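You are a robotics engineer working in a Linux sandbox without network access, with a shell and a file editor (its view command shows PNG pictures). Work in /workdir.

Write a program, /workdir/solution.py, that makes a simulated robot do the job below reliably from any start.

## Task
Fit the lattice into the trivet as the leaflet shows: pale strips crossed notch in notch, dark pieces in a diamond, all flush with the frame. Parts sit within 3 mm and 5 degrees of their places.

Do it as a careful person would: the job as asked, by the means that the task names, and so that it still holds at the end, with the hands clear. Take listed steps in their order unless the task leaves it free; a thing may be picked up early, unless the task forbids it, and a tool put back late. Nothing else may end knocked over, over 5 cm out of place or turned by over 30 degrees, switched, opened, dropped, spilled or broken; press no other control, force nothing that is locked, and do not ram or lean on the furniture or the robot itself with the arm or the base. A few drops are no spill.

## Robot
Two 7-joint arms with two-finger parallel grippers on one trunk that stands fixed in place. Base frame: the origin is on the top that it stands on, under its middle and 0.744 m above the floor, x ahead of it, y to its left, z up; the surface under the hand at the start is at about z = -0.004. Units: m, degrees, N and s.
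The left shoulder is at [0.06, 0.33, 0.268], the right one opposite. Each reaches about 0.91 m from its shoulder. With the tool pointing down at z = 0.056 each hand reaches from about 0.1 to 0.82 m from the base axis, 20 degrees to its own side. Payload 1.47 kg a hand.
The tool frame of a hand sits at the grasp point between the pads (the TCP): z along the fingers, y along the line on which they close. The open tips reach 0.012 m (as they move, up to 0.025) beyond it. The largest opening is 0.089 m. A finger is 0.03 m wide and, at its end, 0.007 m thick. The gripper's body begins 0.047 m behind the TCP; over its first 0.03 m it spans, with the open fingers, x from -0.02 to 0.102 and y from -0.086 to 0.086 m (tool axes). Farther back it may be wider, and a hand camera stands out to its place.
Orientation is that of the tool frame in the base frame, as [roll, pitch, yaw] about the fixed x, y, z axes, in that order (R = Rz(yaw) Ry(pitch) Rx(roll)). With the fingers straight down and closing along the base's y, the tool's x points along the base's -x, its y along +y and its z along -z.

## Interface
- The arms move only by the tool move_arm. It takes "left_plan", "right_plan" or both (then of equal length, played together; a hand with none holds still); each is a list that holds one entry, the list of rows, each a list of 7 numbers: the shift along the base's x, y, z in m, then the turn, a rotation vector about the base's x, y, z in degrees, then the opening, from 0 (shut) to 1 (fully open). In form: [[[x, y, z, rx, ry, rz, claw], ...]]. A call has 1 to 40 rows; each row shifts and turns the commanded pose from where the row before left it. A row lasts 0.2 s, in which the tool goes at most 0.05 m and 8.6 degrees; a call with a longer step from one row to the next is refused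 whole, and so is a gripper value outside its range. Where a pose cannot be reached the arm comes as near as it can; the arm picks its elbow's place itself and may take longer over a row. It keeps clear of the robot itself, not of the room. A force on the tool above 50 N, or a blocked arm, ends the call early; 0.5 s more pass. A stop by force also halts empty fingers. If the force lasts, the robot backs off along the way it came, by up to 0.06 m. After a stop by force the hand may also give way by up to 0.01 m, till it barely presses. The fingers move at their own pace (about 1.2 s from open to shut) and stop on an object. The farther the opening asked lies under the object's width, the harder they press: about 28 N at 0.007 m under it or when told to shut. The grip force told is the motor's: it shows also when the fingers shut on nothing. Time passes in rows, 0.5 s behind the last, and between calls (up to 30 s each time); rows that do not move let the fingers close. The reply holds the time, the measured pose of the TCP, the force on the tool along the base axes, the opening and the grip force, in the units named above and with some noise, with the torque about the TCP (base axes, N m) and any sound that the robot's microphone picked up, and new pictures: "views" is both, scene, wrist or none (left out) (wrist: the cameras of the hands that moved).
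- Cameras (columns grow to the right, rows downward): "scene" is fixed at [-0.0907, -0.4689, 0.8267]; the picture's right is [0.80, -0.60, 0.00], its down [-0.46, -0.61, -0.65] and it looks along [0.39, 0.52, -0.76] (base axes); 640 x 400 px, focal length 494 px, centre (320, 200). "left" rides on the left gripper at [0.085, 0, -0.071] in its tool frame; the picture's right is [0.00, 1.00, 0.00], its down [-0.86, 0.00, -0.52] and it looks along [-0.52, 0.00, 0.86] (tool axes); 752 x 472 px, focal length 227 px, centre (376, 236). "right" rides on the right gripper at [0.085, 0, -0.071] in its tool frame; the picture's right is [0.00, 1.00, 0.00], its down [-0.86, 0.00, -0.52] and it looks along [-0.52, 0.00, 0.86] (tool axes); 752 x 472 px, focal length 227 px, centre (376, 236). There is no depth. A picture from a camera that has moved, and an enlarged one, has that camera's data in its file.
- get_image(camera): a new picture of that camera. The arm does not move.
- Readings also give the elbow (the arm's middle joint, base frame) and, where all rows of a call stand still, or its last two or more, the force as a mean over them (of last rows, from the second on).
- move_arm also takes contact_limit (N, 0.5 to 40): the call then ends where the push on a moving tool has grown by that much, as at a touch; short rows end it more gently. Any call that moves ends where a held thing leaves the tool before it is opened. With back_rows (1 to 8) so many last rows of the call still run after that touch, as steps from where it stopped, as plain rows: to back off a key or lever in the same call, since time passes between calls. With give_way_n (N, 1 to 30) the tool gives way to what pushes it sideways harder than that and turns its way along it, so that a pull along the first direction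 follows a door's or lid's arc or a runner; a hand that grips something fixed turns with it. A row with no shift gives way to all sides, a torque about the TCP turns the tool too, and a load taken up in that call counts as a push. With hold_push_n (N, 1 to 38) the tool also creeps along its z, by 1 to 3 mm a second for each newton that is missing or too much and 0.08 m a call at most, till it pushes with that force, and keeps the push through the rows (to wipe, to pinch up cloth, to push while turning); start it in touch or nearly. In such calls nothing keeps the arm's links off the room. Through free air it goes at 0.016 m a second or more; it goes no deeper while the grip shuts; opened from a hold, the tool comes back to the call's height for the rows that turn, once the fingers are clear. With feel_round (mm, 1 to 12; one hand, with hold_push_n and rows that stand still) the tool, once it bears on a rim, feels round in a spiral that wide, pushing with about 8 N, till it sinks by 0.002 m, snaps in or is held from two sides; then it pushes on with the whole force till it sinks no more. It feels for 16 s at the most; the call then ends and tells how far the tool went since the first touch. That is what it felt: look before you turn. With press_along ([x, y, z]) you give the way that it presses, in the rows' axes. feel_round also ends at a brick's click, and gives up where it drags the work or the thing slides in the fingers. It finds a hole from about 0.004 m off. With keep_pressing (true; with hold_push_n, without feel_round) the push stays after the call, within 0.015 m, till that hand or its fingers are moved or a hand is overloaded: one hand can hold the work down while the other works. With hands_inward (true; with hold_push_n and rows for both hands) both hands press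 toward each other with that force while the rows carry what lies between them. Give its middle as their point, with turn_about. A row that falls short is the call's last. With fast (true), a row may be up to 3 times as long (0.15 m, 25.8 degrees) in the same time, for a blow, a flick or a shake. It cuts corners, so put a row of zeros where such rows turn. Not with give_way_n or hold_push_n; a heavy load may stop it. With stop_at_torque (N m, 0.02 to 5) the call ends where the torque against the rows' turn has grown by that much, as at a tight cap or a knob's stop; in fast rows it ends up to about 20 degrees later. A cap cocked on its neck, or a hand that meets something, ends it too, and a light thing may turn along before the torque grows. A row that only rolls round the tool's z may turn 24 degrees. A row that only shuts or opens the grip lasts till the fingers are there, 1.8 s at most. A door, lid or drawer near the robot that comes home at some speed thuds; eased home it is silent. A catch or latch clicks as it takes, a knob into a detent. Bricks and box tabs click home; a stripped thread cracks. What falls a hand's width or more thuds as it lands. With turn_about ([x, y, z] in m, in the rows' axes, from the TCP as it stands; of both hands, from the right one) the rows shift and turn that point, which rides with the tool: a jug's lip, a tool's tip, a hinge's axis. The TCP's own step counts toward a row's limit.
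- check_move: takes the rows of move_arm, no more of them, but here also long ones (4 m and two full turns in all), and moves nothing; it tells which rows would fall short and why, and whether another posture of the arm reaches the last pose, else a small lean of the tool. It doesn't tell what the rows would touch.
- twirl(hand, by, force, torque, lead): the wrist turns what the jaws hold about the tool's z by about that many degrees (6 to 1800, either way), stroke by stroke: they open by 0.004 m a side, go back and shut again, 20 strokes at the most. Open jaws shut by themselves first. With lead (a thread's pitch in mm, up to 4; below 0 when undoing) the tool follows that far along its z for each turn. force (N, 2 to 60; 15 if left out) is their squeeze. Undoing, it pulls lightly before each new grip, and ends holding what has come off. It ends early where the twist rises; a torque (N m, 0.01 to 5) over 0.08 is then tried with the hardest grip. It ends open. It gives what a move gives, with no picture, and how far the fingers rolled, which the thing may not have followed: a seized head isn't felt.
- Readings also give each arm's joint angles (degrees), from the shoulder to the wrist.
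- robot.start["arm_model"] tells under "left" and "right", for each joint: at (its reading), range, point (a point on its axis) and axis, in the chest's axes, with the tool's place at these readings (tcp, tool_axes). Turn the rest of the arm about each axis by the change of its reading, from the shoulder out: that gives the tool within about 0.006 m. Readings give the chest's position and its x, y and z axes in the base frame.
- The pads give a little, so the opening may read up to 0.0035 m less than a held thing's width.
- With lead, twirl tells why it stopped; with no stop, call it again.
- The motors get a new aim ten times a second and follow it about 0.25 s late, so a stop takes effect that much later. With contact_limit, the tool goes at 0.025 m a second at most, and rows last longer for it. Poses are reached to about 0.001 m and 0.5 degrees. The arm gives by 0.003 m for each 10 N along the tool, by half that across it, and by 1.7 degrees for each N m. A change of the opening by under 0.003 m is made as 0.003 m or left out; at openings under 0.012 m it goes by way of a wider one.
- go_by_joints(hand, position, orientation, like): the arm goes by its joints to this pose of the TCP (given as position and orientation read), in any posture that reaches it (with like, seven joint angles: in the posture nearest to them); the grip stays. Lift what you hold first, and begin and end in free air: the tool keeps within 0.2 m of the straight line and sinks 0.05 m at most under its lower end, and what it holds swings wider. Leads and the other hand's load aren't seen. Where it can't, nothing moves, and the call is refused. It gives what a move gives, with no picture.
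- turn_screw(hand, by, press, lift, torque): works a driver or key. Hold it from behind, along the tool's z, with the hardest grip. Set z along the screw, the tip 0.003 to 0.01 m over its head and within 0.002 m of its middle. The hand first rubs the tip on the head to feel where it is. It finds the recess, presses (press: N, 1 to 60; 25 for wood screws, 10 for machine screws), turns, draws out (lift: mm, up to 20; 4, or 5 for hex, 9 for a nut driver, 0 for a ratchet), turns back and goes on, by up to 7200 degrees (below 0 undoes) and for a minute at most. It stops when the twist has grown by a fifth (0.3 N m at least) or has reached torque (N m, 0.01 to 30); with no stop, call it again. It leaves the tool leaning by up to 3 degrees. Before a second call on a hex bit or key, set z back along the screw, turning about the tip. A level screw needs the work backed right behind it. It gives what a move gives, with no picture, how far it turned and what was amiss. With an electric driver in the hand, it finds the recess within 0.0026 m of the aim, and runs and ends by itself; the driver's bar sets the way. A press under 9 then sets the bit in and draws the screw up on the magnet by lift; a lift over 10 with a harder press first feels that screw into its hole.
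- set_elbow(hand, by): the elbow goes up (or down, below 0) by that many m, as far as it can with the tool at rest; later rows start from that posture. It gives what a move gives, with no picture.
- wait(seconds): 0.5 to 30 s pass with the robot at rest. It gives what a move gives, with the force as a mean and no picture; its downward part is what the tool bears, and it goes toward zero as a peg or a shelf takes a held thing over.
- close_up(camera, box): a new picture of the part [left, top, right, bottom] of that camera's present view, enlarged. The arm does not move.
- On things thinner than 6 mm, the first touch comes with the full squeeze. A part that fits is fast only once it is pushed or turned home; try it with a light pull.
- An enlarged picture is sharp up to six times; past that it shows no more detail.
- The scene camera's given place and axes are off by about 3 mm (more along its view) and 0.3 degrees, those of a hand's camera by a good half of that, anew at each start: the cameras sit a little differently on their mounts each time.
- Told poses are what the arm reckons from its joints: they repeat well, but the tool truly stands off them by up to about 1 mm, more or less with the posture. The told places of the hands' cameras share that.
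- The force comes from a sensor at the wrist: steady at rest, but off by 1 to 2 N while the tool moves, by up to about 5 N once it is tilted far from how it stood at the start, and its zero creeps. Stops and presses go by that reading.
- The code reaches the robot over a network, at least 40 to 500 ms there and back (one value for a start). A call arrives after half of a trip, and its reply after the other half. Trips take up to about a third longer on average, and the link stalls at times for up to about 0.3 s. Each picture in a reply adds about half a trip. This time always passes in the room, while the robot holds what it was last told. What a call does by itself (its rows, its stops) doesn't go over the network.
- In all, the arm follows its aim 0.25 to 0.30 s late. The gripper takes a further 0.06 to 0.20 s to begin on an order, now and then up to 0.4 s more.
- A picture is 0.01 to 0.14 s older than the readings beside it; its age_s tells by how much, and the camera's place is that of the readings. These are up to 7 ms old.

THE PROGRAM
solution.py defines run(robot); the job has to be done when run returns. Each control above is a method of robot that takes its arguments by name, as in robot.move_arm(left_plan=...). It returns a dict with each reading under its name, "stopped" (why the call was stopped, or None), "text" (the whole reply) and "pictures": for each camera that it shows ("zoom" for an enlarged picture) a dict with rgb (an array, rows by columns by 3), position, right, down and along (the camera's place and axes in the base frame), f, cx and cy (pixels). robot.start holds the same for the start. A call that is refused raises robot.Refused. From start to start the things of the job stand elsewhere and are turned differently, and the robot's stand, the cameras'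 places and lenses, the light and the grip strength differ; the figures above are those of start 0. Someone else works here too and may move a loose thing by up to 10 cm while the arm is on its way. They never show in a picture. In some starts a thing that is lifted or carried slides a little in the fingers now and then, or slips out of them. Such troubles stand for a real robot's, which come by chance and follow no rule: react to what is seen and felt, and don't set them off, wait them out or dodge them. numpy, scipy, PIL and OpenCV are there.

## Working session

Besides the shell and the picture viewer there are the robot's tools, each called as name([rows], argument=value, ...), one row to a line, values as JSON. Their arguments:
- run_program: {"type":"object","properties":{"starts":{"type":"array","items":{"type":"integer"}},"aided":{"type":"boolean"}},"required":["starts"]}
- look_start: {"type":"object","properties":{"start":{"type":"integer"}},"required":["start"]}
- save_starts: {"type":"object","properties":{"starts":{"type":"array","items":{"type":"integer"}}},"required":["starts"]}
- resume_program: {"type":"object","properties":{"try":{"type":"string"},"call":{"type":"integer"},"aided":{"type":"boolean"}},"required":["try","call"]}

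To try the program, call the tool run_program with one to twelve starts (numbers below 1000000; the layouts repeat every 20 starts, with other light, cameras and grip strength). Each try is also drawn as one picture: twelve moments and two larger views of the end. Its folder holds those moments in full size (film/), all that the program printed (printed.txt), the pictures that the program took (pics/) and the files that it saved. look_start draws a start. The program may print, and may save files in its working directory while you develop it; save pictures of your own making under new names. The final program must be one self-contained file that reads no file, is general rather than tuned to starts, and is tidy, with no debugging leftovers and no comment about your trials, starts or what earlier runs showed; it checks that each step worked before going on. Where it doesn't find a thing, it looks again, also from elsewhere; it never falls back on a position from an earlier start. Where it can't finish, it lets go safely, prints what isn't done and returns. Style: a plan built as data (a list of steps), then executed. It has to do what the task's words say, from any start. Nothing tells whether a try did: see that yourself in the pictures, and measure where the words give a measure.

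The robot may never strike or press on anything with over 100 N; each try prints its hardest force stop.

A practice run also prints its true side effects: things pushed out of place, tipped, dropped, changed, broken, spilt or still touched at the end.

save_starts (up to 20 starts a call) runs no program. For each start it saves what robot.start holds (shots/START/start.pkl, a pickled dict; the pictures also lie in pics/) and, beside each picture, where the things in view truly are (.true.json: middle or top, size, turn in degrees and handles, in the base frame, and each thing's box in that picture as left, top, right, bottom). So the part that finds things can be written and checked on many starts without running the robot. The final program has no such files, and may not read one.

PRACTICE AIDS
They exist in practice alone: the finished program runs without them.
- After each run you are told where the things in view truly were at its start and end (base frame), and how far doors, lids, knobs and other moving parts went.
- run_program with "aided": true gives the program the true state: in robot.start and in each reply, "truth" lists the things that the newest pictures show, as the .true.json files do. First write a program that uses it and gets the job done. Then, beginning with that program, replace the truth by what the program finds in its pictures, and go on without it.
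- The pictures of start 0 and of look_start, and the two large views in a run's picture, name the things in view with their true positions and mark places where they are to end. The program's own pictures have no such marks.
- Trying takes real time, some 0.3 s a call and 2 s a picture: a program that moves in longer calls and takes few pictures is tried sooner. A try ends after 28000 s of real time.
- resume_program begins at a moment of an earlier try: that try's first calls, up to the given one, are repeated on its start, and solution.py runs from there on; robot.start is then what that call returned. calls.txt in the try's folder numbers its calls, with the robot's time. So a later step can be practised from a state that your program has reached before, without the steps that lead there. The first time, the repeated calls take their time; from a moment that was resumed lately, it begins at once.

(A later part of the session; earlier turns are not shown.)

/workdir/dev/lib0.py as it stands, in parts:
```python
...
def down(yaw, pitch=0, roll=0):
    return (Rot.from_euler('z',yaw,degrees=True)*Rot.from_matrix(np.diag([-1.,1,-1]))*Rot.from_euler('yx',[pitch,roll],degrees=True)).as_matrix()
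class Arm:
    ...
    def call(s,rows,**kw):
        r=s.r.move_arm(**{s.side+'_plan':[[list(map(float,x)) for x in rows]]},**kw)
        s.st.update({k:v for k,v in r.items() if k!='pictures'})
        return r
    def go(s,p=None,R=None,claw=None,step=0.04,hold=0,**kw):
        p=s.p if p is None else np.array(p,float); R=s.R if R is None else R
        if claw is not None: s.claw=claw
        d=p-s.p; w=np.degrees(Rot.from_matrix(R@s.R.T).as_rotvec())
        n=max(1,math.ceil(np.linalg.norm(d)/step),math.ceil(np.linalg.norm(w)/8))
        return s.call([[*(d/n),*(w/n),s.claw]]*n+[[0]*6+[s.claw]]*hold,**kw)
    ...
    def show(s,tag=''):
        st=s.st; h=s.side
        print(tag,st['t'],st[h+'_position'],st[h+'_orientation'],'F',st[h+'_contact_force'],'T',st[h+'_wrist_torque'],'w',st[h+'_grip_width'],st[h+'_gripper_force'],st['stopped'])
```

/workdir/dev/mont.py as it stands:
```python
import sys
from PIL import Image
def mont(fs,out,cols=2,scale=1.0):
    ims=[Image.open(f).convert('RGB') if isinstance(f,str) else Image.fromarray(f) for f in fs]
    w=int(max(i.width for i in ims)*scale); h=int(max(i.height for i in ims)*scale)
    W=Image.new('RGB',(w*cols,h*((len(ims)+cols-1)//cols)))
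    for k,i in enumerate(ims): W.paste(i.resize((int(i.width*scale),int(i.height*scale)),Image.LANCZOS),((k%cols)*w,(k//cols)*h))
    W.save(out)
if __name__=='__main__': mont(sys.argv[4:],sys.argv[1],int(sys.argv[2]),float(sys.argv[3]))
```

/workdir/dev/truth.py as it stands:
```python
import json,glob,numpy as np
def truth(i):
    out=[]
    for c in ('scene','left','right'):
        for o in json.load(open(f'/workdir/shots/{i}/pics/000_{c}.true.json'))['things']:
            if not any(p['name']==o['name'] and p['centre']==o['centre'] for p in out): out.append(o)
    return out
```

View /tmp/a.png

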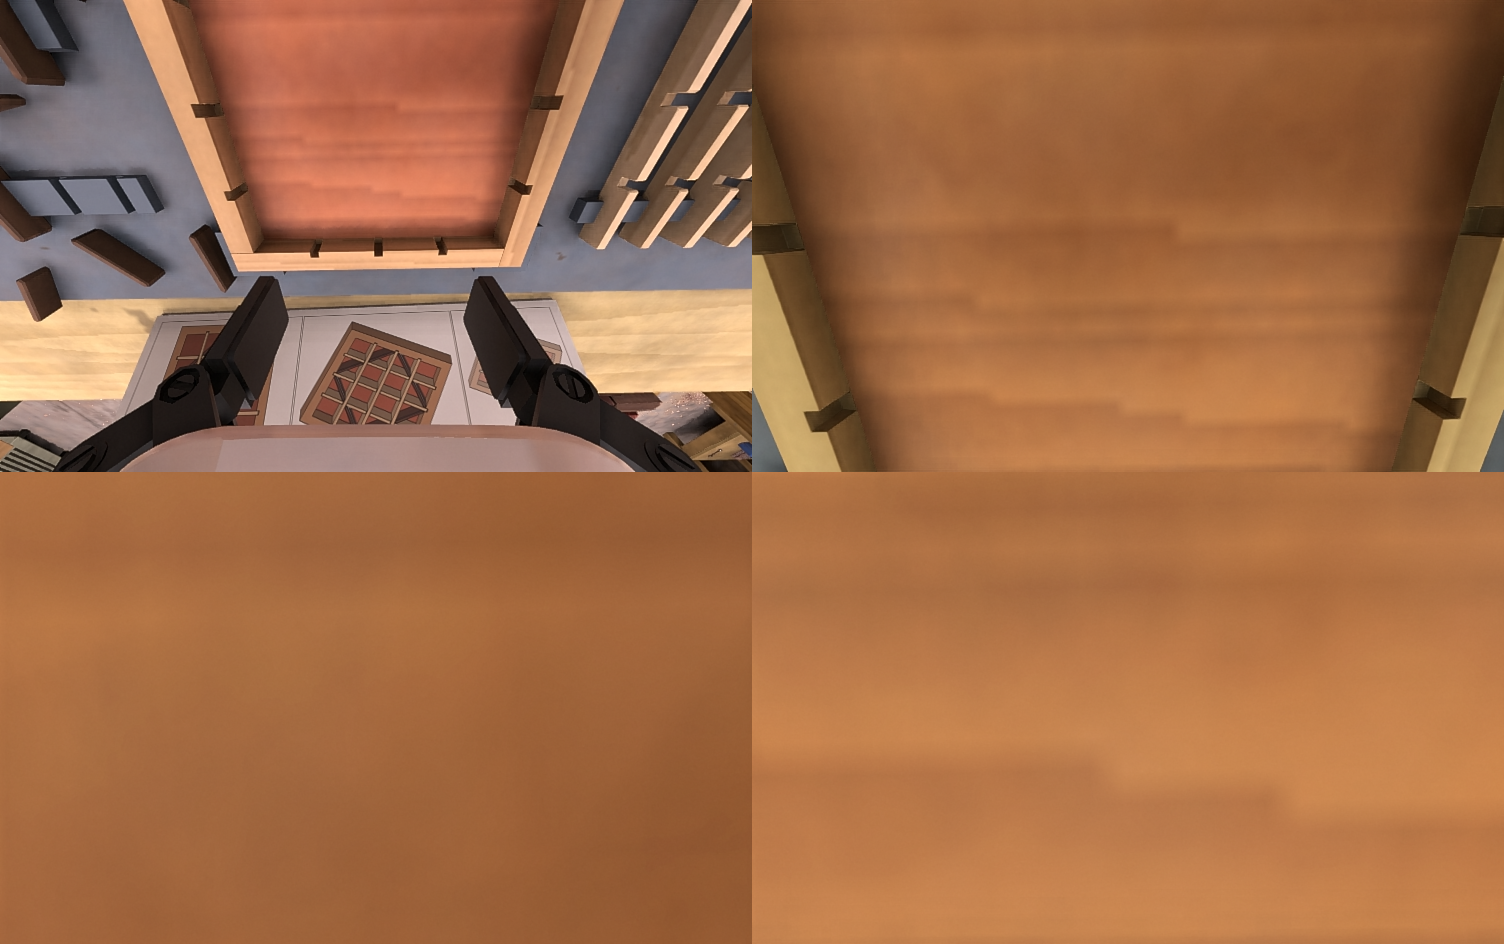

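View /tmp/b.png

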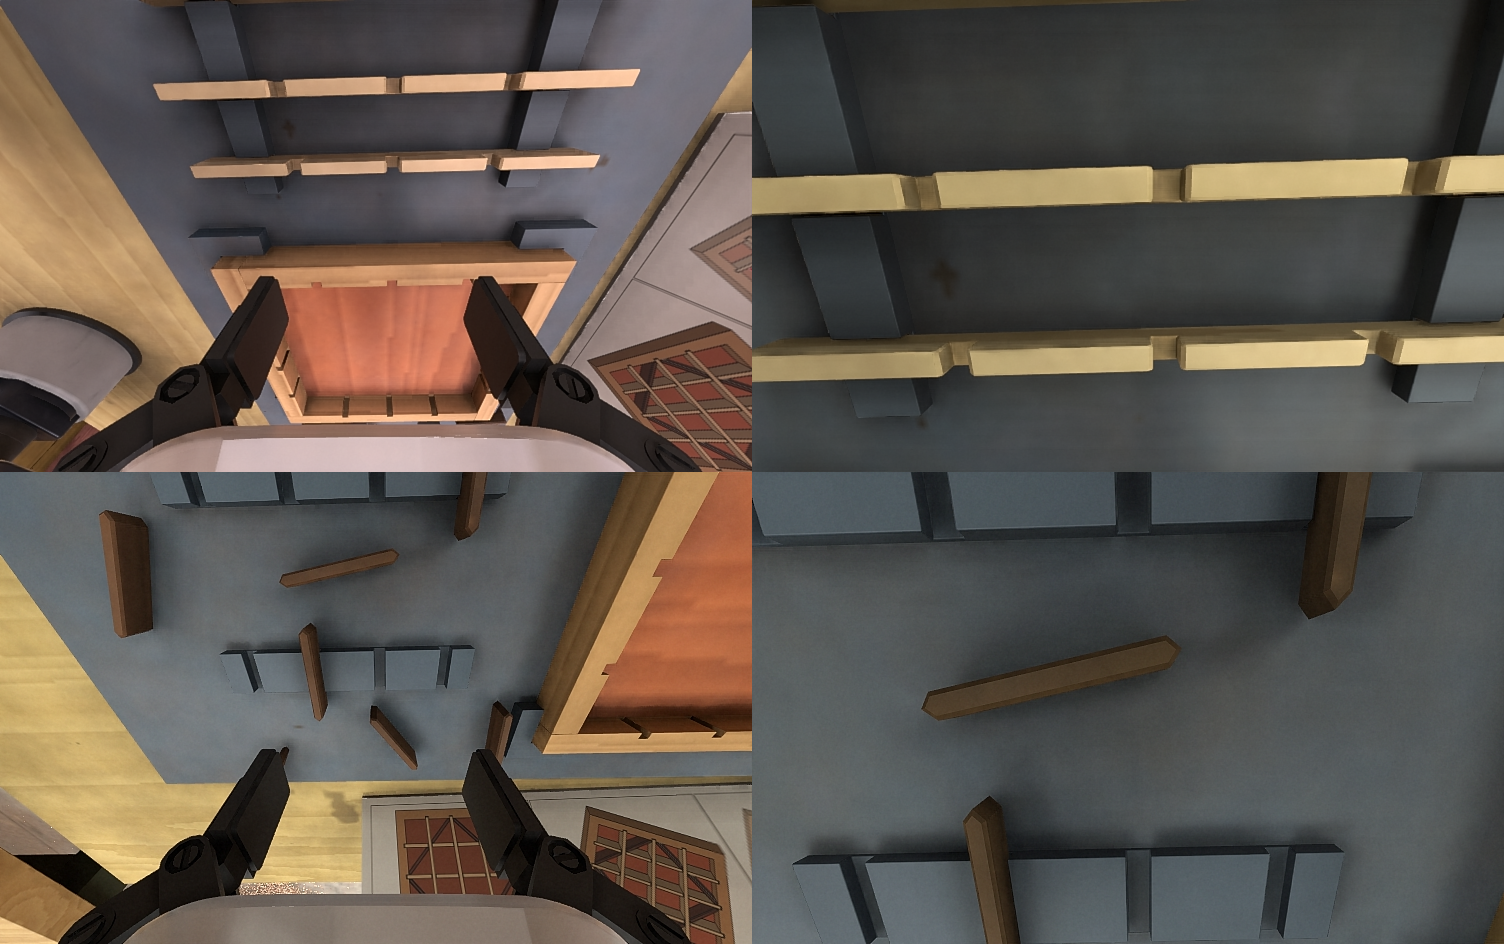

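View /tmp/c.png

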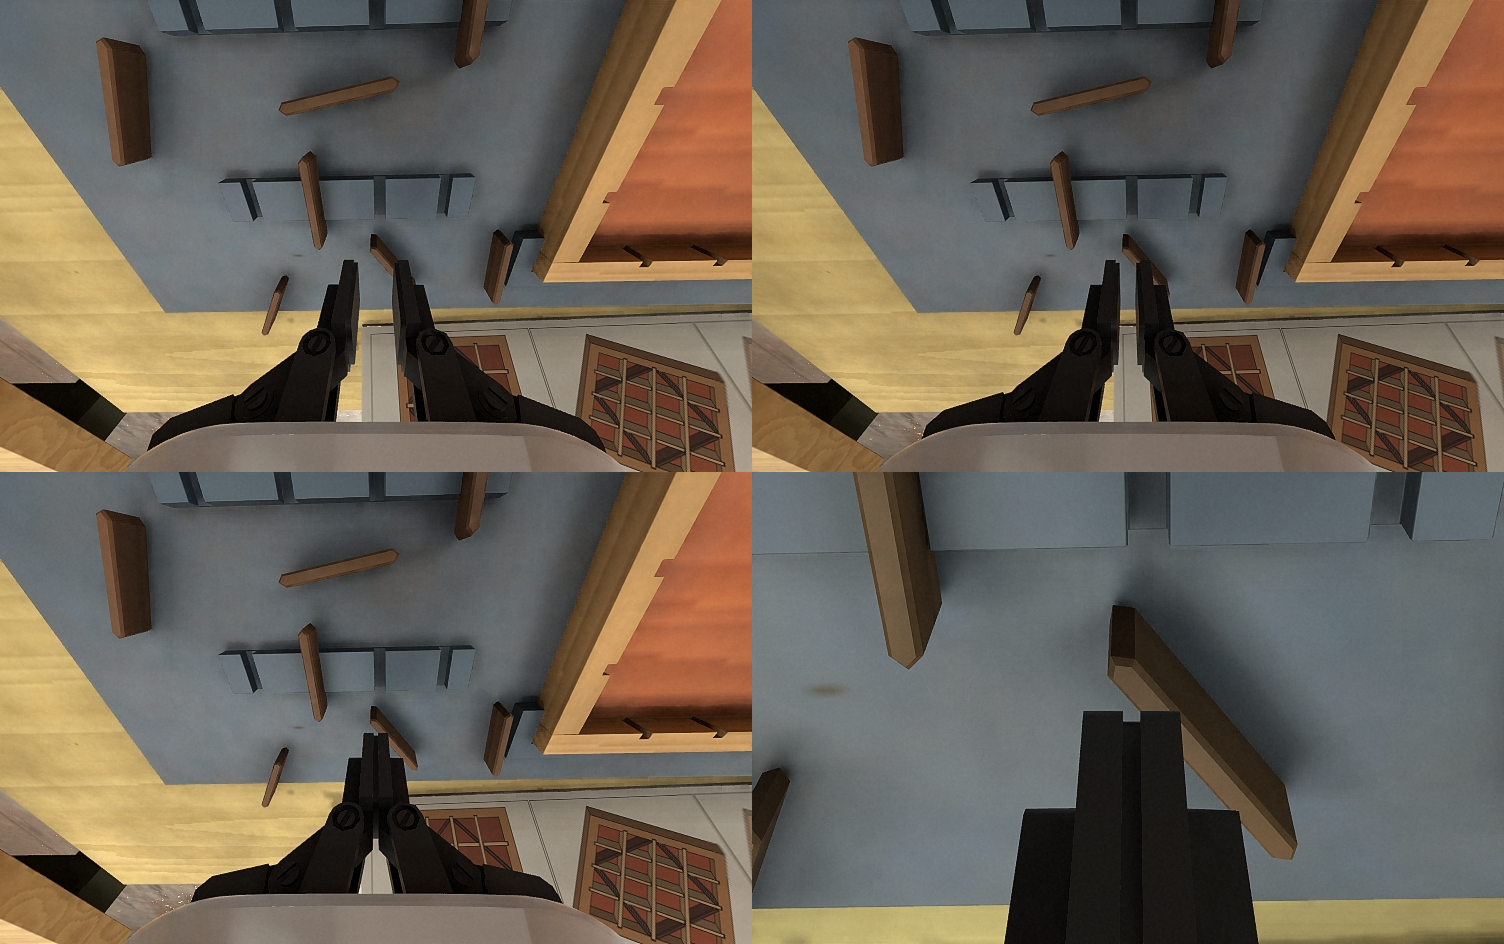

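```bash
cd /workdir; cat >> dev/lib0.py <<'E'
def proj(c,P):
    d=np.asarray(P,float)-c['position']; z=d@c['along']
    return np.stack([c['cx']+c['f']*(d@c['right'])/z,c['cy']+c['f']*(d@c['down'])/z],-1)
def campose(a):
    R=a.R; return dict(position=a.p+R@[0.085,0,-0.071],right=R@[0,1,0],down=R@[-0.856,0,-0.5175],along=R@[-0.5175,0,0.856],f=227.4,cx=376,cy=236)
def zoom(a,P,z=6):
    u,v=proj(campose(a),P); w,h=376/z,236/z
    u=min(max(u,w),752-w); v=min(max(v,h),472-h)
    return a.r.close_up(camera=a.side,box=[u-w,v-h,u+w,v+h])['pictures']['zoom']
E
cat dev/lib0.py > solution.py; cat >> solution.py <<'E'
def run(robot):
    st=dict(robot.start)
    L=Arm(robot,'left',st); R=Arm(robot,'right',st)
    L.go([0.40,0.112,0.07],down(0)); L.show()
    zoom(L,[0.31,0.115,0.03])
    L.go([0.35,0.115,0.07],down(0)); L.show()
    zoom(L,[0.40,0.115,0.03]);zoom(L,[0.40,0.185,0.03])
    L.go([0.307,0.15,0.07],down(90)); L.show()
    zoom(L,[0.307,0.185,0.02]); zoom(L,[0.40,0.185,0.02]);zoom(L,[0.307,0.115,0.02])
    L.go([0.307,0.28,0.07],down(90)); L.show()
    zoom(L,[0.307,0.185,0.02]); zoom(L,[0.307,0.281,0.02])
    for k in range(3):
        L.go([0.307,0.28,0.07],down(90)); L.show()
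    for k in range(5):
        L.call([[0.0002,0,0,0,0,0.1,1]]); L.show('d')
    for k in range(5):
        L.call([[-0.0002,0,0,0,0,-0.1,1]]); L.show('d')
    R.go([0.40,-0.218,0.065],down(0)); R.show()
    zoom(R,[0.314,-0.218,0.02])
    R.go([0.34,-0.218,0.065],down(0)); R.show()
    zoom(R,[0.314,-0.218,0.02]); zoom(R,[0.369,-0.237,0.02])
    print(R.st['text'][-200:])
E
```

```text
(no output)
```

run_program(starts=[0])

```text
start 0: the program ran to its end; ended at 27 s after 30 calls; force stops 0; side effects: none; picture: runs/004_start0/film.png
truly, at the start (base frame, m): notched strip middle [0.307, 0.185, 0.019], turned 1.0 degrees; notched strip middle [0.305, 0.281, 0.019], turned 1.0 degrees; notched strip middle [0.306, 0.217, 0.019], turned 1.0 degrees; notched strip middle [0.304, 0.314, 0.019], turned 1.0 degrees; notched strip middle [0.306, 0.249, 0.019], turned 1.0 degrees; notched strip middle [0.303, 0.346, 0.019], turned 1.0 degrees; pointed piece middle [0.273, -0.16, 0.019], turned 1.0 degrees; pointed piece middle [0.238, -0.126, 0.017], turned -1.0 degrees; pointed piece middle [0.314, -0.218, 0.017], turned -79.0 degrees; pointed piece middle [0.319, -0.325, 0.017], turned 156.0 degrees; pointed piece middle [0.421, -0.111, 0.017], turned -174.0 degrees; pointed piece middle [0.42, -0.187, 0.017], turned -144.0 degrees; pointed piece middle [0.369, -0.237, 0.019], turned 1.0 degrees; pointed piece middle [0.461, -0.284, 0.017], turned -24.0 degrees; lattice trivet leaflet middle [0.592, 0.001, 0.129], turned -87.0 degrees; lattice frame middle [0.311, 0.02, 0.019], turned -89.0 degrees
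truly, at the end (base frame, m): notched strip middle [0.307, 0.185, 0.019], turned 1.0 degrees; notched strip middle [0.305, 0.281, 0.019], turned 1.0 degrees; notched strip middle [0.306, 0.217, 0.019], turned 1.0 degrees; notched strip middle [0.304, 0.314, 0.019], turned 1.0 degrees; notched strip middle [0.306, 0.249, 0.019], turned 1.0 degrees; notched strip middle [0.303, 0.346, 0.019], turned 1.0 degrees; pointed piece middle [0.273, -0.16, 0.019], turned 1.0 degrees; pointed piece middle [0.238, -0.126, 0.017], turned -1.0 degrees; pointed piece middle [0.314, -0.218, 0.017], turned -79.0 degrees; pointed piece middle [0.319, -0.325, 0.017], turned 156.0 degrees; pointed piece middle [0.421, -0.111, 0.017], turned -174.0 degrees; pointed piece middle [0.42, -0.187, 0.017], turned -144.0 degrees; pointed piece middle [0.369, -0.237, 0.019], turned 1.0 degrees; pointed piece middle [0.461, -0.284, 0.017], turned -24.0 degrees; lattice frame middle [0.311, 0.02, 0.019], turned -89.0 degrees; blue jig board middle [0.311, 0.02, 0.007], turned -89.0 degrees
 2.1 [0.4, 0.112, 0.0692] [179.9, -0.1, -179.9] F [0.3, 0.2, 0.4] T [-0.04, 0.04, 0.0] w 0.0888 0.1 None
 3.5 [0.3501, 0.115, 0.07] [-179.8, 0.4, 179.7] F [0.5, 0.1, 0.1] T [-0.04, 0.06, 0.0] w 0.0888 0.1 None
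 7.3 [0.3066, 0.1498, 0.0699] [180.0, -0.3, -89.5] F [0.0, -0.3, -0.1] T [0.03, 0.01, 0.01] w 0.0888 0.0 None
 10.1 [0.307, 0.2803, 0.0705] [180.0, 0.1, -90.4] F [0.2, -0.3, 0.4] T [0.04, 0.02, 0.0] w 0.0888 0.0 None
 11.7 [0.3072, 0.2799, 0.0705] [-180.0, 0.2, -89.9] F [0.1, 0.1, 0.3] T [-0.03, 0.02, 0.0] w 0.0888 0.0 None
 12.7 [0.307, 0.28, 0.069] [179.9, -0.2, -89.9] F [-0.2, -0.2, 0.0] T [0.01, -0.02, 0.0] w 0.0888 0.1 None
 13.6 [0.3074, 0.28, 0.0702] [180.0, -0.1, -89.9] F [0.0, -0.1, -0.1] T [-0.01, 0.0, -0.01] w 0.0888 0.1 None
d 14.5 [0.3073, 0.28, 0.0701] [180.0, -0.1, -89.9] F [0.0, 0.5, 0.1] T [-0.09, 0.0, -0.01] w 0.0888 0.1 None
d 15.5 [0.3073, 0.28, 0.0701] [180.0, -0.1, -89.9] F [0.2, -0.2, 0.1] T [0.01, 0.04, -0.01] w 0.0888 0.0 None
d 16.4 [0.3073, 0.28, 0.0701] [180.0, -0.1, -89.9] F [0.0, 0.1, -0.1] T [-0.03, 0.0, -0.01] w 0.0888 0.0 None
d 17.4 [0.3083, 0.2793, 0.0701] [180.0, -0.1, -89.9] F [0.4, 0.1, -0.2] T [-0.03, 0.06, 0.0] w 0.0888 0.0 None
d 18.3 [0.3088, 0.2802, 0.0702] [180.0, -0.1, -89.4] F [-0.1, 0.2, 0.3] T [-0.04, -0.03, 0.0] w 0.0888 0.0 None
d 19.2 [0.3088, 0.2802, 0.0702] [180.0, -0.1, -89.4] F [-0.1, 0.0, -0.1] T [-0.02, -0.01, 0.0] w 0.0888 0.0 None
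d 20.2 [0.3083, 0.2801, 0.0703] [180.0, -0.1, -89.9] F [0.2, 0.3, 0.4] T [-0.06, 0.01, 0.0] w 0.0888 0.0 None
d 21.1 [0.3083, 0.2801, 0.0702] [180.0, -0.1, -89.9] F [-0.1, 0.5, -0.1] T [-0.08, -0.03, 0.0] w 0.0888 0.0 None
d 22.1 [0.3083, 0.2801, 0.0702] [180.0, -0.1, -89.9] F [0.0, 0.5, 0.1] T [-0.08, 0.0, 0.0] w 0.0888 0.0 None
d 23.0 [0.3066, 0.2798, 0.0699] [180.0, -0.1, -89.9] F [0.1, 0.0, 0.4] T [-0.01, 0.02, 0.0] w 0.0888 0.0 None
 25.2 [0.3995, -0.2191, 0.0647] [-179.9, -0.1, -180.0] F [-0.3, 0.2, -0.2] T [-0.04, -0.05, 0.0] w 0.0888 0.0 None
 26.7 [0.3397, -0.2172, 0.0653] [-180.0, 0.2, -179.9] F [-0.2, 0.2, 0.0] T [-0.02, -0.02, 0.0] w 0.0888 0.0 None
_elbow: [0.0721, -0.4099, 0.5539]
right joints allow a turn about the tool's z of: [340.0, -60.0]
chest position: [0.0001, -0.0, 0.2678]
chest axes: [[1.0, 0.0, 0.0], [0.0, 1.0, 0.0], [0.0, 0.0, 1.0]]
```

save_starts(starts=[20,24,44,32,36,1004])

```text
shots/20: start.pkl, pics/000_scene.true.json, pics/000_right.true.json, pics/000_left.true.json
shots/24: start.pkl, pics/000_scene.true.json, pics/000_right.true.json, pics/000_left.true.json
shots/44: start.pkl, pics/000_scene.true.json, pics/000_right.true.json, pics/000_left.true.json
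shots/32: start.pkl, pics/000_scene.true.json, pics/000_right.true.json, pics/000_left.true.json
shots/36: start.pkl, pics/000_scene.true.json, pics/000_right.true.json, pics/000_left.true.json
shots/1004: start.pkl, pics/000_scene.true.json, pics/000_right.true.json, pics/000_left.true.json
```

```bash
cd /workdir; python3 -c "
import sys; sys.path.insert(0,'dev')
from truth import *
for i in (0,20,4,24,44,1004,12,32,16,36):
    T=truth(i)
    print(i,[ (o['centre'],o['size'][0],o['yaw'],o['tilt']) for o in T if o['name']=='lattice frame' or (o['name']=='pointed piece' and o['tilt']>45)])
"
cd runs/004_start0/pics; fs=($(ls *zoom.png)); python3 /workdir/dev/mont.py /tmp/a.png 2 1 ${fs[@]:0:6};  python3 /workdir/dev/mont.py /tmp/b.png 2 1 ${fs[@]:6:5}
```

```text
0 [([0.311, 0.02, 0.019], 0.217, -89.0, 0)]
20 [([0.311, 0.02, 0.019], 0.217, -89.0, 0)]
4 [([0.492, -0.124, 0.01], 0.061, 55.0, 90), ([0.314, -0.156, 0.015], 0.061, -5.0, 92), ([0.528, -0.14, 0.01], 0.061, 38.0, 90), ([0.374, 0.062, 0.02], 0.23, -84.0, 0)]
24 [([0.492, -0.124, 0.01], 0.061, 55.0, 90), ([0.314, -0.156, 0.015], 0.061, -5.0, 92), ([0.528, -0.14, 0.01], 0.061, 38.0, 90), ([0.374, 0.062, 0.02], 0.23, -84.0, 0)]
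44 [([0.492, -0.124, 0.01], 0.061, 55.0, 90), ([0.314, -0.156, 0.015], 0.061, -5.0, 92), ([0.528, -0.14, 0.01], 0.061, 38.0, 90), ([0.374, 0.062, 0.02], 0.23, -84.0, 0)]
1004 [([0.492, -0.124, 0.01], 0.061, 55.0, 90), ([0.314, -0.156, 0.015], 0.061, -5.0, 92), ([0.528, -0.14, 0.01], 0.061, 38.0, 90), ([0.374, 0.062, 0.02], 0.23, -84.0, 0)]
12 [([0.306, -0.375, 0.01], 0.06, 47.0, 90), ([0.372, -0.035, 0.019], 0.224, -96.0, 0)]
32 [([0.306, -0.375, 0.01], 0.06, 47.0, 90), ([0.372, -0.035, 0.019], 0.224, -96.0, 0)]
16 [([0.275, -0.194, 0.014], 0.06, 141.0, 90), ([0.363, 0.012, 0.023], 0.224, -84.0, 0)]
36 [([0.275, -0.194, 0.014], 0.06, 141.0, 90), ([0.363, 0.012, 0.023], 0.224, -84.0, 0)]
```

View /tmp/a.png

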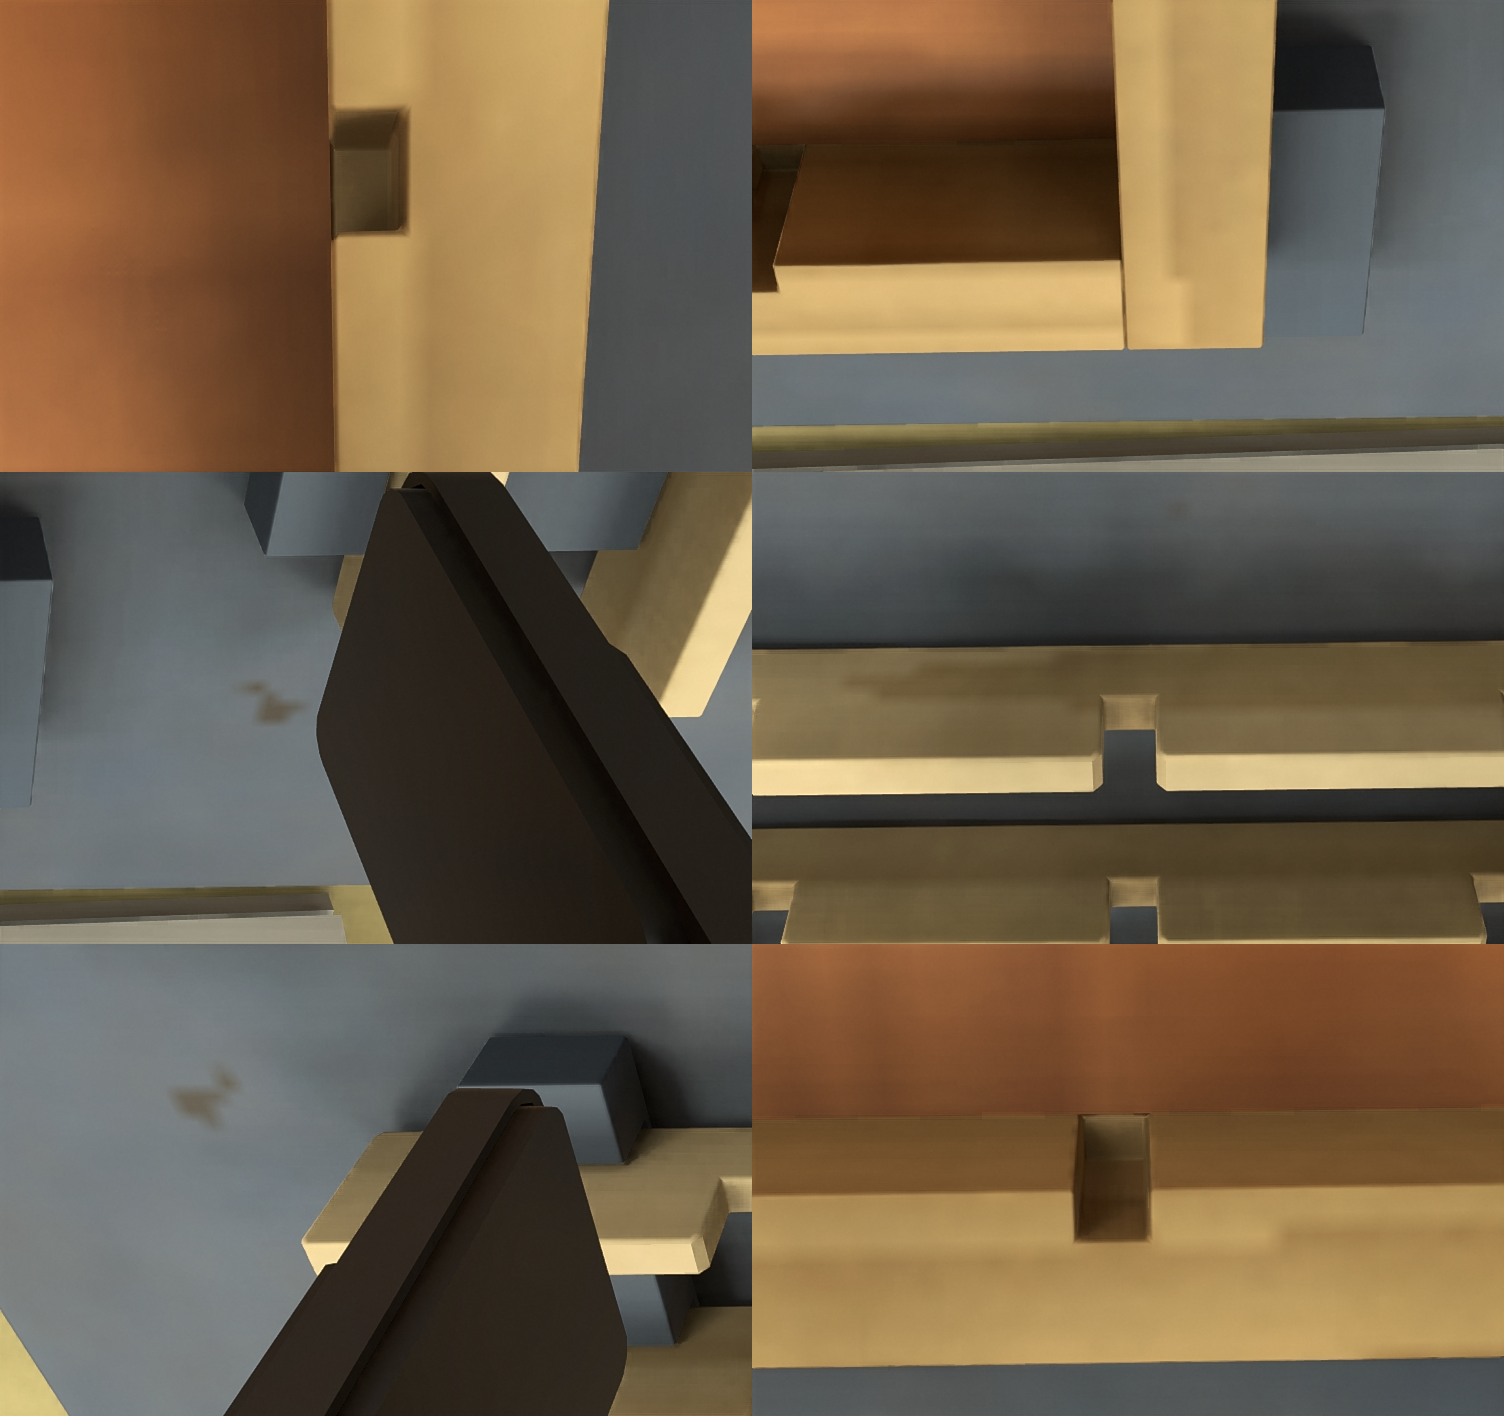

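View /tmp/b.png

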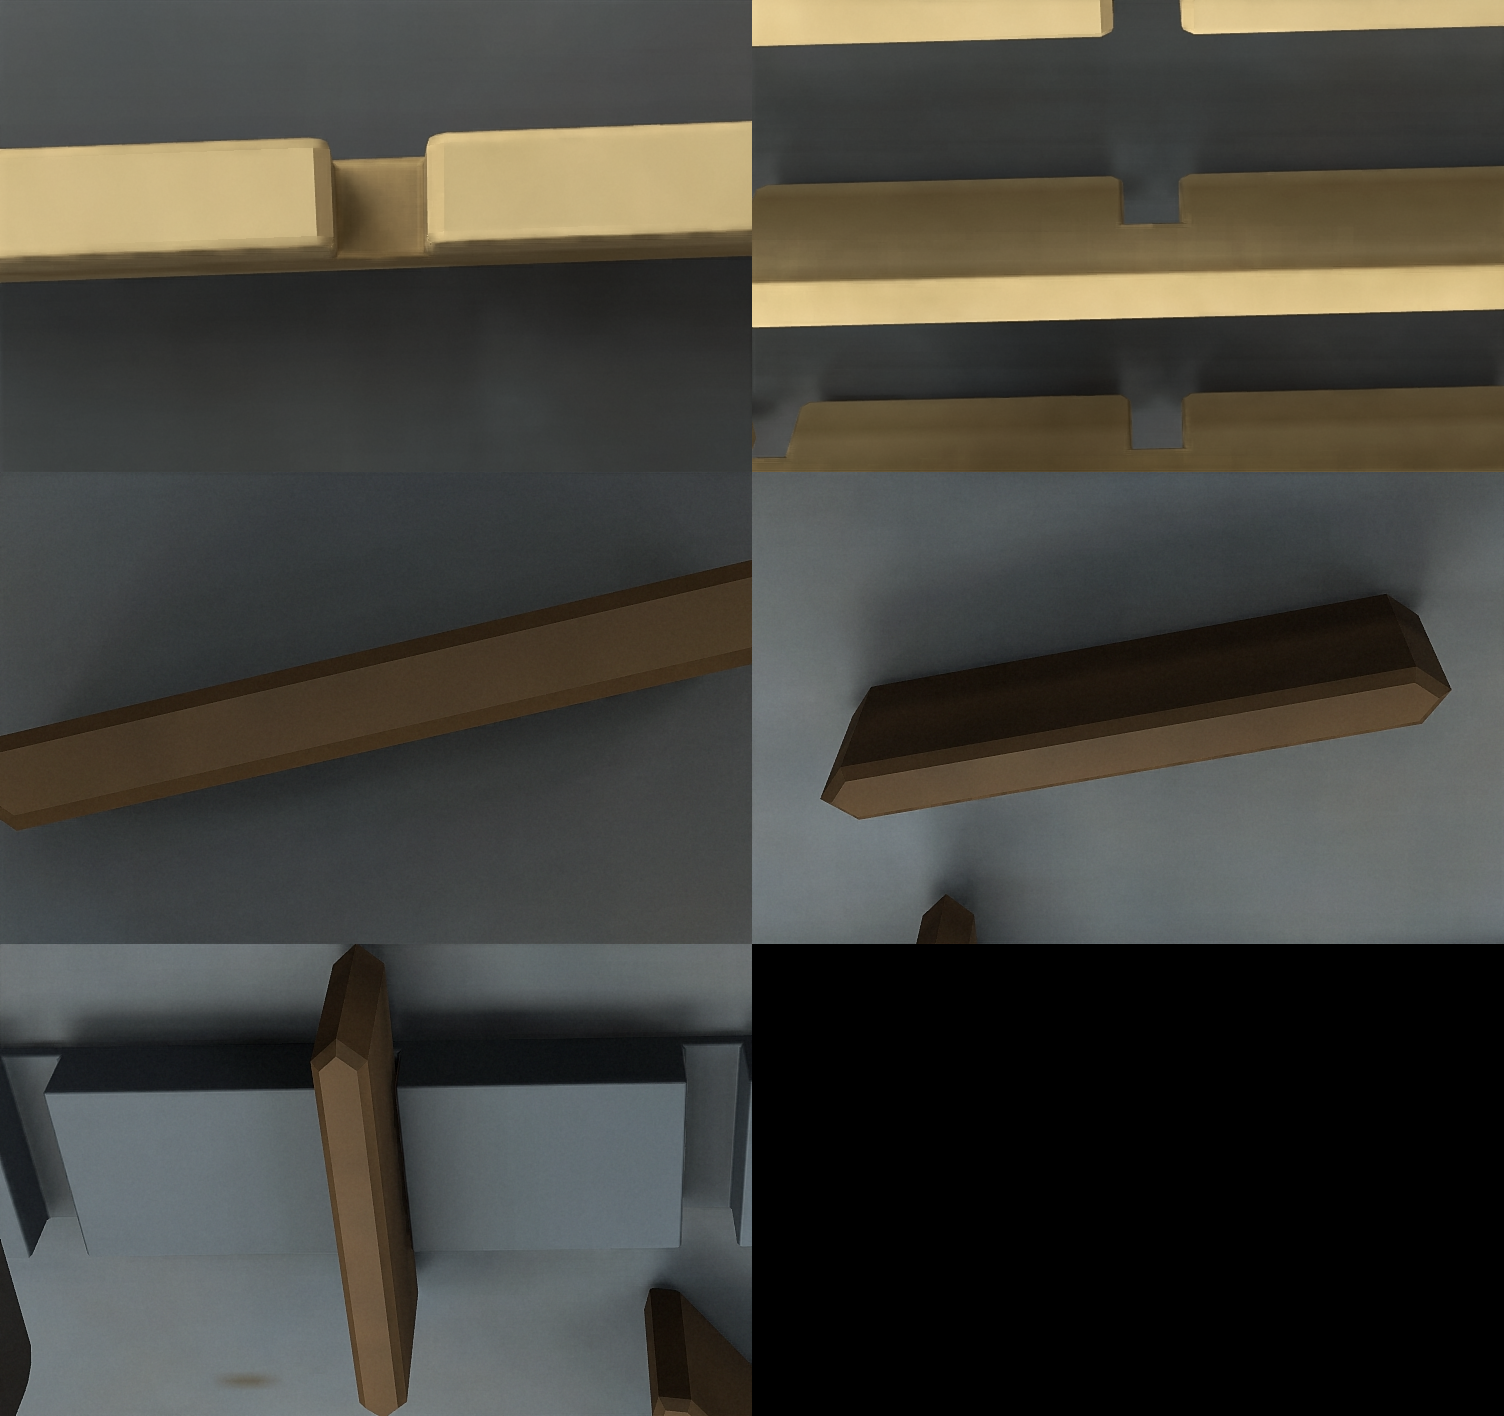

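```bash
cd /workdir; cat dev/lib0.py > solution.py; cat >> solution.py <<'E'
def run(robot):
    st=dict(robot.start)
    L=Arm(robot,'left',st); R=Arm(robot,'right',st)
    log=[]
    def rec(tag,cmd): log.append((tag,cmd,{k:v for k,v in st.items() if k.startswith('left') or k=='t'}))
    L.go([0.31,0.02,0.09],down(0)); rec('go',None)
    for ax,stp in ((0,0.0002),(1,0.0002),(2,0.0002),(5,0.1)):
        for sg in (1,-1):
            for k in range(14):
                row=[0]*6+[1]; row[ax]=sg*stp
                L.call([row]); rec('s%d'%ax,row)
    for k in range(8):
        L.call([[0,0,0.01,0,0,0,1],[0,0,-0.01,0,0,0,1]]); rec('ud',None)
    for k in range(4):
        L.call([[0,0,0,0,0,0,1]]*3); rec('still',None)
    for k in range(8):
        L.call([[0.01,0.01,0.01,0,0,3,1],[-0.01,-0.01,-0.01,0,0,-3,1]]); rec('diag',None)
    pickle.dump(log,open('log.pkl','wb'))
E
```

```text
(no output)
```

run_program(starts=[0])

```text
start 0: the program ran to its end; ended at 133 s after 133 calls; force stops 0; side effects: none; picture: runs/006_start0/film.png
truly, at the start (base frame, m): notched strip middle [0.307, 0.185, 0.019], turned 1.0 degrees; notched strip middle [0.305, 0.281, 0.019], turned 1.0 degrees; notched strip middle [0.306, 0.217, 0.019], turned 1.0 degrees; notched strip middle [0.304, 0.314, 0.019], turned 1.0 degrees; notched strip middle [0.306, 0.249, 0.019], turned 1.0 degrees; notched strip middle [0.303, 0.346, 0.019], turned 1.0 degrees; pointed piece middle [0.273, -0.16, 0.019], turned 1.0 degrees; pointed piece middle [0.238, -0.126, 0.017], turned -1.0 degrees; pointed piece middle [0.314, -0.218, 0.017], turned -79.0 degrees; pointed piece middle [0.319, -0.325, 0.017], turned 156.0 degrees; pointed piece middle [0.421, -0.111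, 0.017], turned -174.0 degrees; pointed piece middle [0.42, -0.187, 0.017], turned -144.0 degrees; pointed piece middle [0.369, -0.237, 0.019], turned 1.0 degrees; pointed piece middle [0.461, -0.284, 0.017], turned -24.0 degrees; lattice trivet leaflet middle [0.592, 0.001, 0.129], turned -87.0 degrees; lattice frame middle [0.311, 0.02, 0.019], turned -89.0 degrees
truly, at the end (base frame, m): notched strip middle [0.307, 0.185, 0.019], turned 1.0 degrees; notched strip middle [0.305, 0.281, 0.019], turned 1.0 degrees; notched strip middle [0.306, 0.217, 0.019], turned 1.0 degrees; notched strip middle [0.304, 0.314, 0.019], turned 1.0 degrees; notched strip middle [0.306, 0.249, 0.019], turned 1.0 degrees; notched strip middle [0.303, 0.346, 0.019], turned 1.0 degrees; pointed piece middle [0.273, -0.16, 0.019], turned 1.0 degrees; pointed piece middle [0.238, -0.126, 0.017], turned -1.0 degrees; pointed piece middle [0.314, -0.218, 0.017], turned -79.0 degrees; pointed piece middle [0.319, -0.325, 0.017], turned 156.0 degrees; pointed piece middle [0.421, -0.111, 0.017], turned -174.0 degrees; pointed piece middle [0.42, -0.187, 0.017], turned -144.0 degrees; pointed piece middle [0.369, -0.237, 0.019], turned 1.0 degrees; pointed piece middle [0.461, -0.284, 0.017], turned -24.0 degrees; lattice frame middle [0.311, 0.02, 0.019], turned -89.0 degrees; blue jig board middle [0.311, 0.02, 0.007], turned -89.0 degrees
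```

```bash
cd /workdir; python3 -c "
import pickle,numpy as np
log=pickle.load(open('runs/006_start0/log.pkl','rb'))
c=np.array([310,20,90,0,0,0.]);prev=None
for tag,cmd,s in log:
    if cmd: c+=np.array(cmd[:6])*[1e3,1e3,1e3,1,1,1]
    p=np.array(s['left_position'])*1e3; j=np.array(s['left_joint angles']); o=np.array(s['left_orientation'])
    o=(o-[180,0,180]+180)%360-180
    if prev is None or abs(j-prev).max()>0.05 or tag in('ud','diag'):
        print(tag,np.round(c[[0,1,2,5]]-[310,20,90,0],1),'pos',np.round(p-[310,20,90],1),np.round(o,1),j)
    prev=j
"
```

```text
go [0. 0. 0. 0.] pos [ 0.2 -0.4 -0.3] [-0.2  0.   0.1] [ 8.510e+01  1.000e-01 -3.390e+01  1.423e+02 -1.000e-01  3.780e+01
 -1.286e+02]
s0 [0.2 0.  0.  0. ] pos [ 0.2 -0.3 -0.4] [-0.1  0.   0.1] [  85.     0.   -33.9  142.4    0.    37.6 -128.8]
s0 [0.8 0.  0.  0. ] pos [ 0.9 -0.8 -0.3] [-0.1  0.   0.1] [  85.     0.3  -33.9  142.2    0.2   37.7 -129. ]
s0 [1. 0. 0. 0.] pos [ 0.9 -0.9 -0.3] [-0.1  0.   0.1] [  85.     0.2  -33.9  142.2    0.2   37.7 -129. ]
s0 [1.2 0.  0.  0. ] pos [ 1.6  0.  -0.3] [-0.1  0.   0.1] [  84.9    0.2  -34.   142.3    0.2   37.6 -129.1]
s0 [2.2 0.  0.  0. ] pos [ 2.4 -0.7 -0.4] [-0.1  0.   0.1] [  84.9    0.4  -34.   142.1    0.4   37.7 -129.2]
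s0 [2.8 0.  0.  0. ] pos [ 3.2  0.3 -0.4] [-0.1  0.   0.1] [  84.8    0.4  -34.   142.1    0.3   37.6 -129.4]
s0 [2.6 0.  0.  0. ] pos [ 3.1  0.2 -0.4] [-0.1  0.   0.1] [  84.8    0.4  -34.   142.1    0.3   37.7 -129.3]
s0 [2.4 0.  0.  0. ] pos [ 3.1  0.2 -0.4] [-0.1  0.   0.1] [  84.8    0.4  -34.   142.1    0.3   37.6 -129.3]
s0 [2. 0. 0. 0.] pos [ 2.3 -0.7 -0.4] [-0.1  0.   0.1] [  84.9    0.4  -33.9  142.1    0.4   37.7 -129.2]
s0 [1.6 0.  0.  0. ] pos [ 1.6 -0.2 -0.4] [-0.1  0.   0.1] [  84.9    0.2  -33.9  142.3    0.2   37.6 -129.1]
s0 [0.4 0.  0.  0. ] pos [ 0.  -0.5 -0.4] [-0.1  0.   0.1] [ 8.490e+01  1.000e-01 -3.380e+01  1.424e+02  1.000e-01  3.760e+01
 -1.288e+02]
s1 [0. 1. 0. 0.] pos [ 0.2  0.9 -0.3] [-0.1  0.   0.1] [ 8.480e+01 -1.000e-01 -3.380e+01  1.426e+02 -1.000e-01  3.760e+01
 -1.287e+02]
s1 [0. 2. 0. 0.] pos [ 0.8  1.8 -0.4] [-0.1  0.   0.1] [  84.8   -0.2  -33.9  142.7   -0.2   37.6 -128.9]
s1 [0.  2.6 0.  0. ] pos [-0.1  2.2 -0.6] [-0.1  0.   0.1] [  84.8   -0.4  -33.8  142.9   -0.4   37.5 -128.7]
s1 [0.  1.8 0.  0. ] pos [ 0.7  1.6 -0.5] [-0.1  0.   0.1] [ 8.470e+01 -1.000e-01 -3.380e+01  1.427e+02 -2.000e-01  3.750e+01
 -1.289e+02]
s1 [0.  1.6 0.  0. ] pos [ 0.6  1.6 -0.5] [-0.1  0.   0.1] [  84.7   -0.2  -33.8  142.7   -0.2   37.5 -128.9]
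s1 [0.  1.4 0.  0. ] pos [-0.1  0.6 -0.6] [-0.1  0.   0.1] [ 8.480e+01 -1.000e-01 -3.370e+01  1.426e+02 -1.000e-01  3.750e+01
 -1.288e+02]
s1 [0.  1.2 0.  0. ] pos [ 0.   0.7 -0.6] [-0.1  0.   0.1] [ 8.480e+01 -1.000e-01 -3.380e+01  1.426e+02 -1.000e-01  3.750e+01
 -1.288e+02]
s1 [0.  0.2 0.  0. ] pos [ 0.2 -0.7  0.5] [-0.1  0.   0.1] [  84.8    0.   -33.7  142.3    0.    37.8 -128.7]
s2 [0.  0.  1.2 0. ] pos [ 0.1 -0.6  1.6] [-0.1  0.   0.1] [  84.8   -0.2  -33.7  142.3   -0.2   37.9 -128.6]
s2 [0.  0.  2.2 0. ] pos [ 0.2 -0.6  2.4] [-0.1  0.   0.1] [  84.8   -0.4  -33.6  142.2   -0.3   38.1 -128.5]
s2 [0.  0.  2.4 0. ] pos [ 0.2 -0.6  2.3] [-0.1  0.   0.1] [  84.8   -0.3  -33.6  142.2   -0.3   38.1 -128.5]
s2 [0.  0.  1.8 0. ] pos [ 0.2 -0.6  1.3] [-0.1  0.   0.1] [ 8.480e+01 -1.000e-01 -3.360e+01  1.423e+02 -2.000e-01  3.790e+01
 -1.286e+02]
s2 [0.  0.  1.6 0. ] pos [ 0.1 -0.6  1.4] [-0.1  0.   0.1] [  84.8   -0.2  -33.6  142.3   -0.2   37.9 -128.6]
s2 [0.  0.  0.6 0. ] pos [ 0.2 -0.4  0.1] [-0.1  0.   0.1] [  84.7    0.   -33.6  142.3    0.    37.7 -128.7]
s2 [0.  0.  0.4 0. ] pos [ 0.2 -0.4  0.2] [-0.1  0.   0.1] [  84.8    0.   -33.6  142.3    0.    37.7 -128.7]
s5 [0.  0.  0.  0.5] pos [ 0.2 -0.4  0.2] [-0.1  0.   0.6] [  84.7    0.   -33.6  142.3    0.    37.7 -128.2]
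s5 [0. 0. 0. 1.] pos [ 0.3 -0.4  0.1] [-0.1  0.   1.1] [  84.7    0.   -33.6  142.3    0.    37.7 -127.7]
s5 [0.  0.  0.  0.7] pos [ 0.3 -0.4  0.1] [-0.1  0.   0.6] [  84.7    0.   -33.5  142.3    0.    37.7 -128.3]
s5 [0.  0.  0.  0.2] pos [ 0.3 -0.4  0.1] [-0.1  0.   0.1] [  84.7    0.   -33.5  142.3    0.    37.7 -128.7]
s5 [0.  0.  0.  0.1] pos [ 0.3 -0.4  0.1] [-0.1  0.   0.1] [  84.7    0.   -33.5  142.3    0.    37.7 -128.8]
ud [0. 0. 0. 0.] pos [0.3 0.3 0.4] [-0.1  0.   0.1] [ 8.440e+01 -1.000e-01 -3.330e+01  1.425e+02 -2.000e-01  3.770e+01
 -1.287e+02]
ud [0. 0. 0. 0.] pos [0.  0.  0.2] [-0.1  0.   0.1] [ 8.420e+01 -1.000e-01 -3.310e+01  1.424e+02 -1.000e-01  3.770e+01
 -1.287e+02]
ud [0. 0. 0. 0.] pos [ 0.5 -0.2 -0.2] [-0.1  0.   0.1] [ 8.390e+01  1.000e-01 -3.290e+01  1.424e+02  0.000e+00  3.770e+01
 -1.288e+02]
ud [0. 0. 0. 0.] pos [ 0.5 -0.4  0. ] [-0.1  0.   0.1] [ 8.370e+01  1.000e-01 -3.260e+01  1.423e+02  0.000e+00  3.770e+01
 -1.288e+02]
ud [0. 0. 0. 0.] pos [ 0.4 -0.3  0.3] [-0.1  0.   0.1] [ 8.350e+01  0.000e+00 -3.240e+01  1.423e+02 -1.000e-01  3.780e+01
 -1.287e+02]
ud [0. 0. 0. 0.] pos [ 0.4 -0.1 -0.7] [-0.1  0.   0.1] [ 8.320e+01  2.000e-01 -3.210e+01  1.424e+02  1.000e-01  3.760e+01
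 -1.288e+02]
ud [0. 0. 0. 0.] pos [0.4 0.1 0. ] [-0.1  0.   0.1] [ 8.300e+01  0.000e+00 -3.190e+01  1.424e+02 -1.000e-01  3.770e+01
 -1.287e+02]
ud [0. 0. 0. 0.] pos [0.8 0.  0. ] [-0.1  0.   0.1] [  82.7    0.   -31.6  142.4    0.    37.7 -128.8]
still [0. 0. 0. 0.] pos [0.7 0.  0.2] [-0.1  0.   0.1] [ 8.270e+01  0.000e+00 -3.170e+01  1.424e+02 -1.000e-01  3.770e+01
 -1.288e+02]
diag [0. 0. 0. 0.] pos [0.4 0.3 0.4] [0.  0.  0.3] [  82.5   -0.2  -31.4  142.5   -0.2   37.6 -128.5]
diag [0. 0. 0. 0.] pos [ 0.1 -0.1 -0.1] [-0.1  0.   0. ] [ 8.220e+01 -1.000e-01 -3.110e+01  1.425e+02 -1.000e-01  3.760e+01
 -1.287e+02]
diag [0. 0. 0. 0.] pos [ 0.2 -0.2 -0.4] [0. 0. 0.] [  81.9    0.   -30.8  142.5    0.    37.5 -128.9]
diag [0. 0. 0. 0.] pos [ 0.7 -0.1  0.2] [0.1 0.  0.2] [ 8.160e+01 -1.000e-01 -3.050e+01  1.425e+02  0.000e+00  3.750e+01
 -1.287e+02]
diag [0. 0. 0. 0.] pos [0.1 0.  0. ] [0.2 0.  0. ] [  81.4   -0.3  -30.3  142.7    0.    37.3 -128.9]
diag [0. 0. 0. 0.] pos [0.7 0.2 0.1] [ 0.  -0.3  0.1] [  81.1    0.   -30.1  142.4    0.4   37.8 -129.2]
diag [0. 0. 0. 0.] pos [ 0.6 -0.1  0.1] [0.  0.3 0.1] [  80.9   -0.2  -29.7  142.7   -0.5   37.3 -128.4]
diag [0. 0. 0. 0.] pos [ 0.4  0.  -0.3] [-0.3 -0.1  0.1] [ 8.060e+01  1.000e-01 -2.950e+01  1.423e+02 -1.000e-01  3.790e+01
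 -1.287e+02]
```

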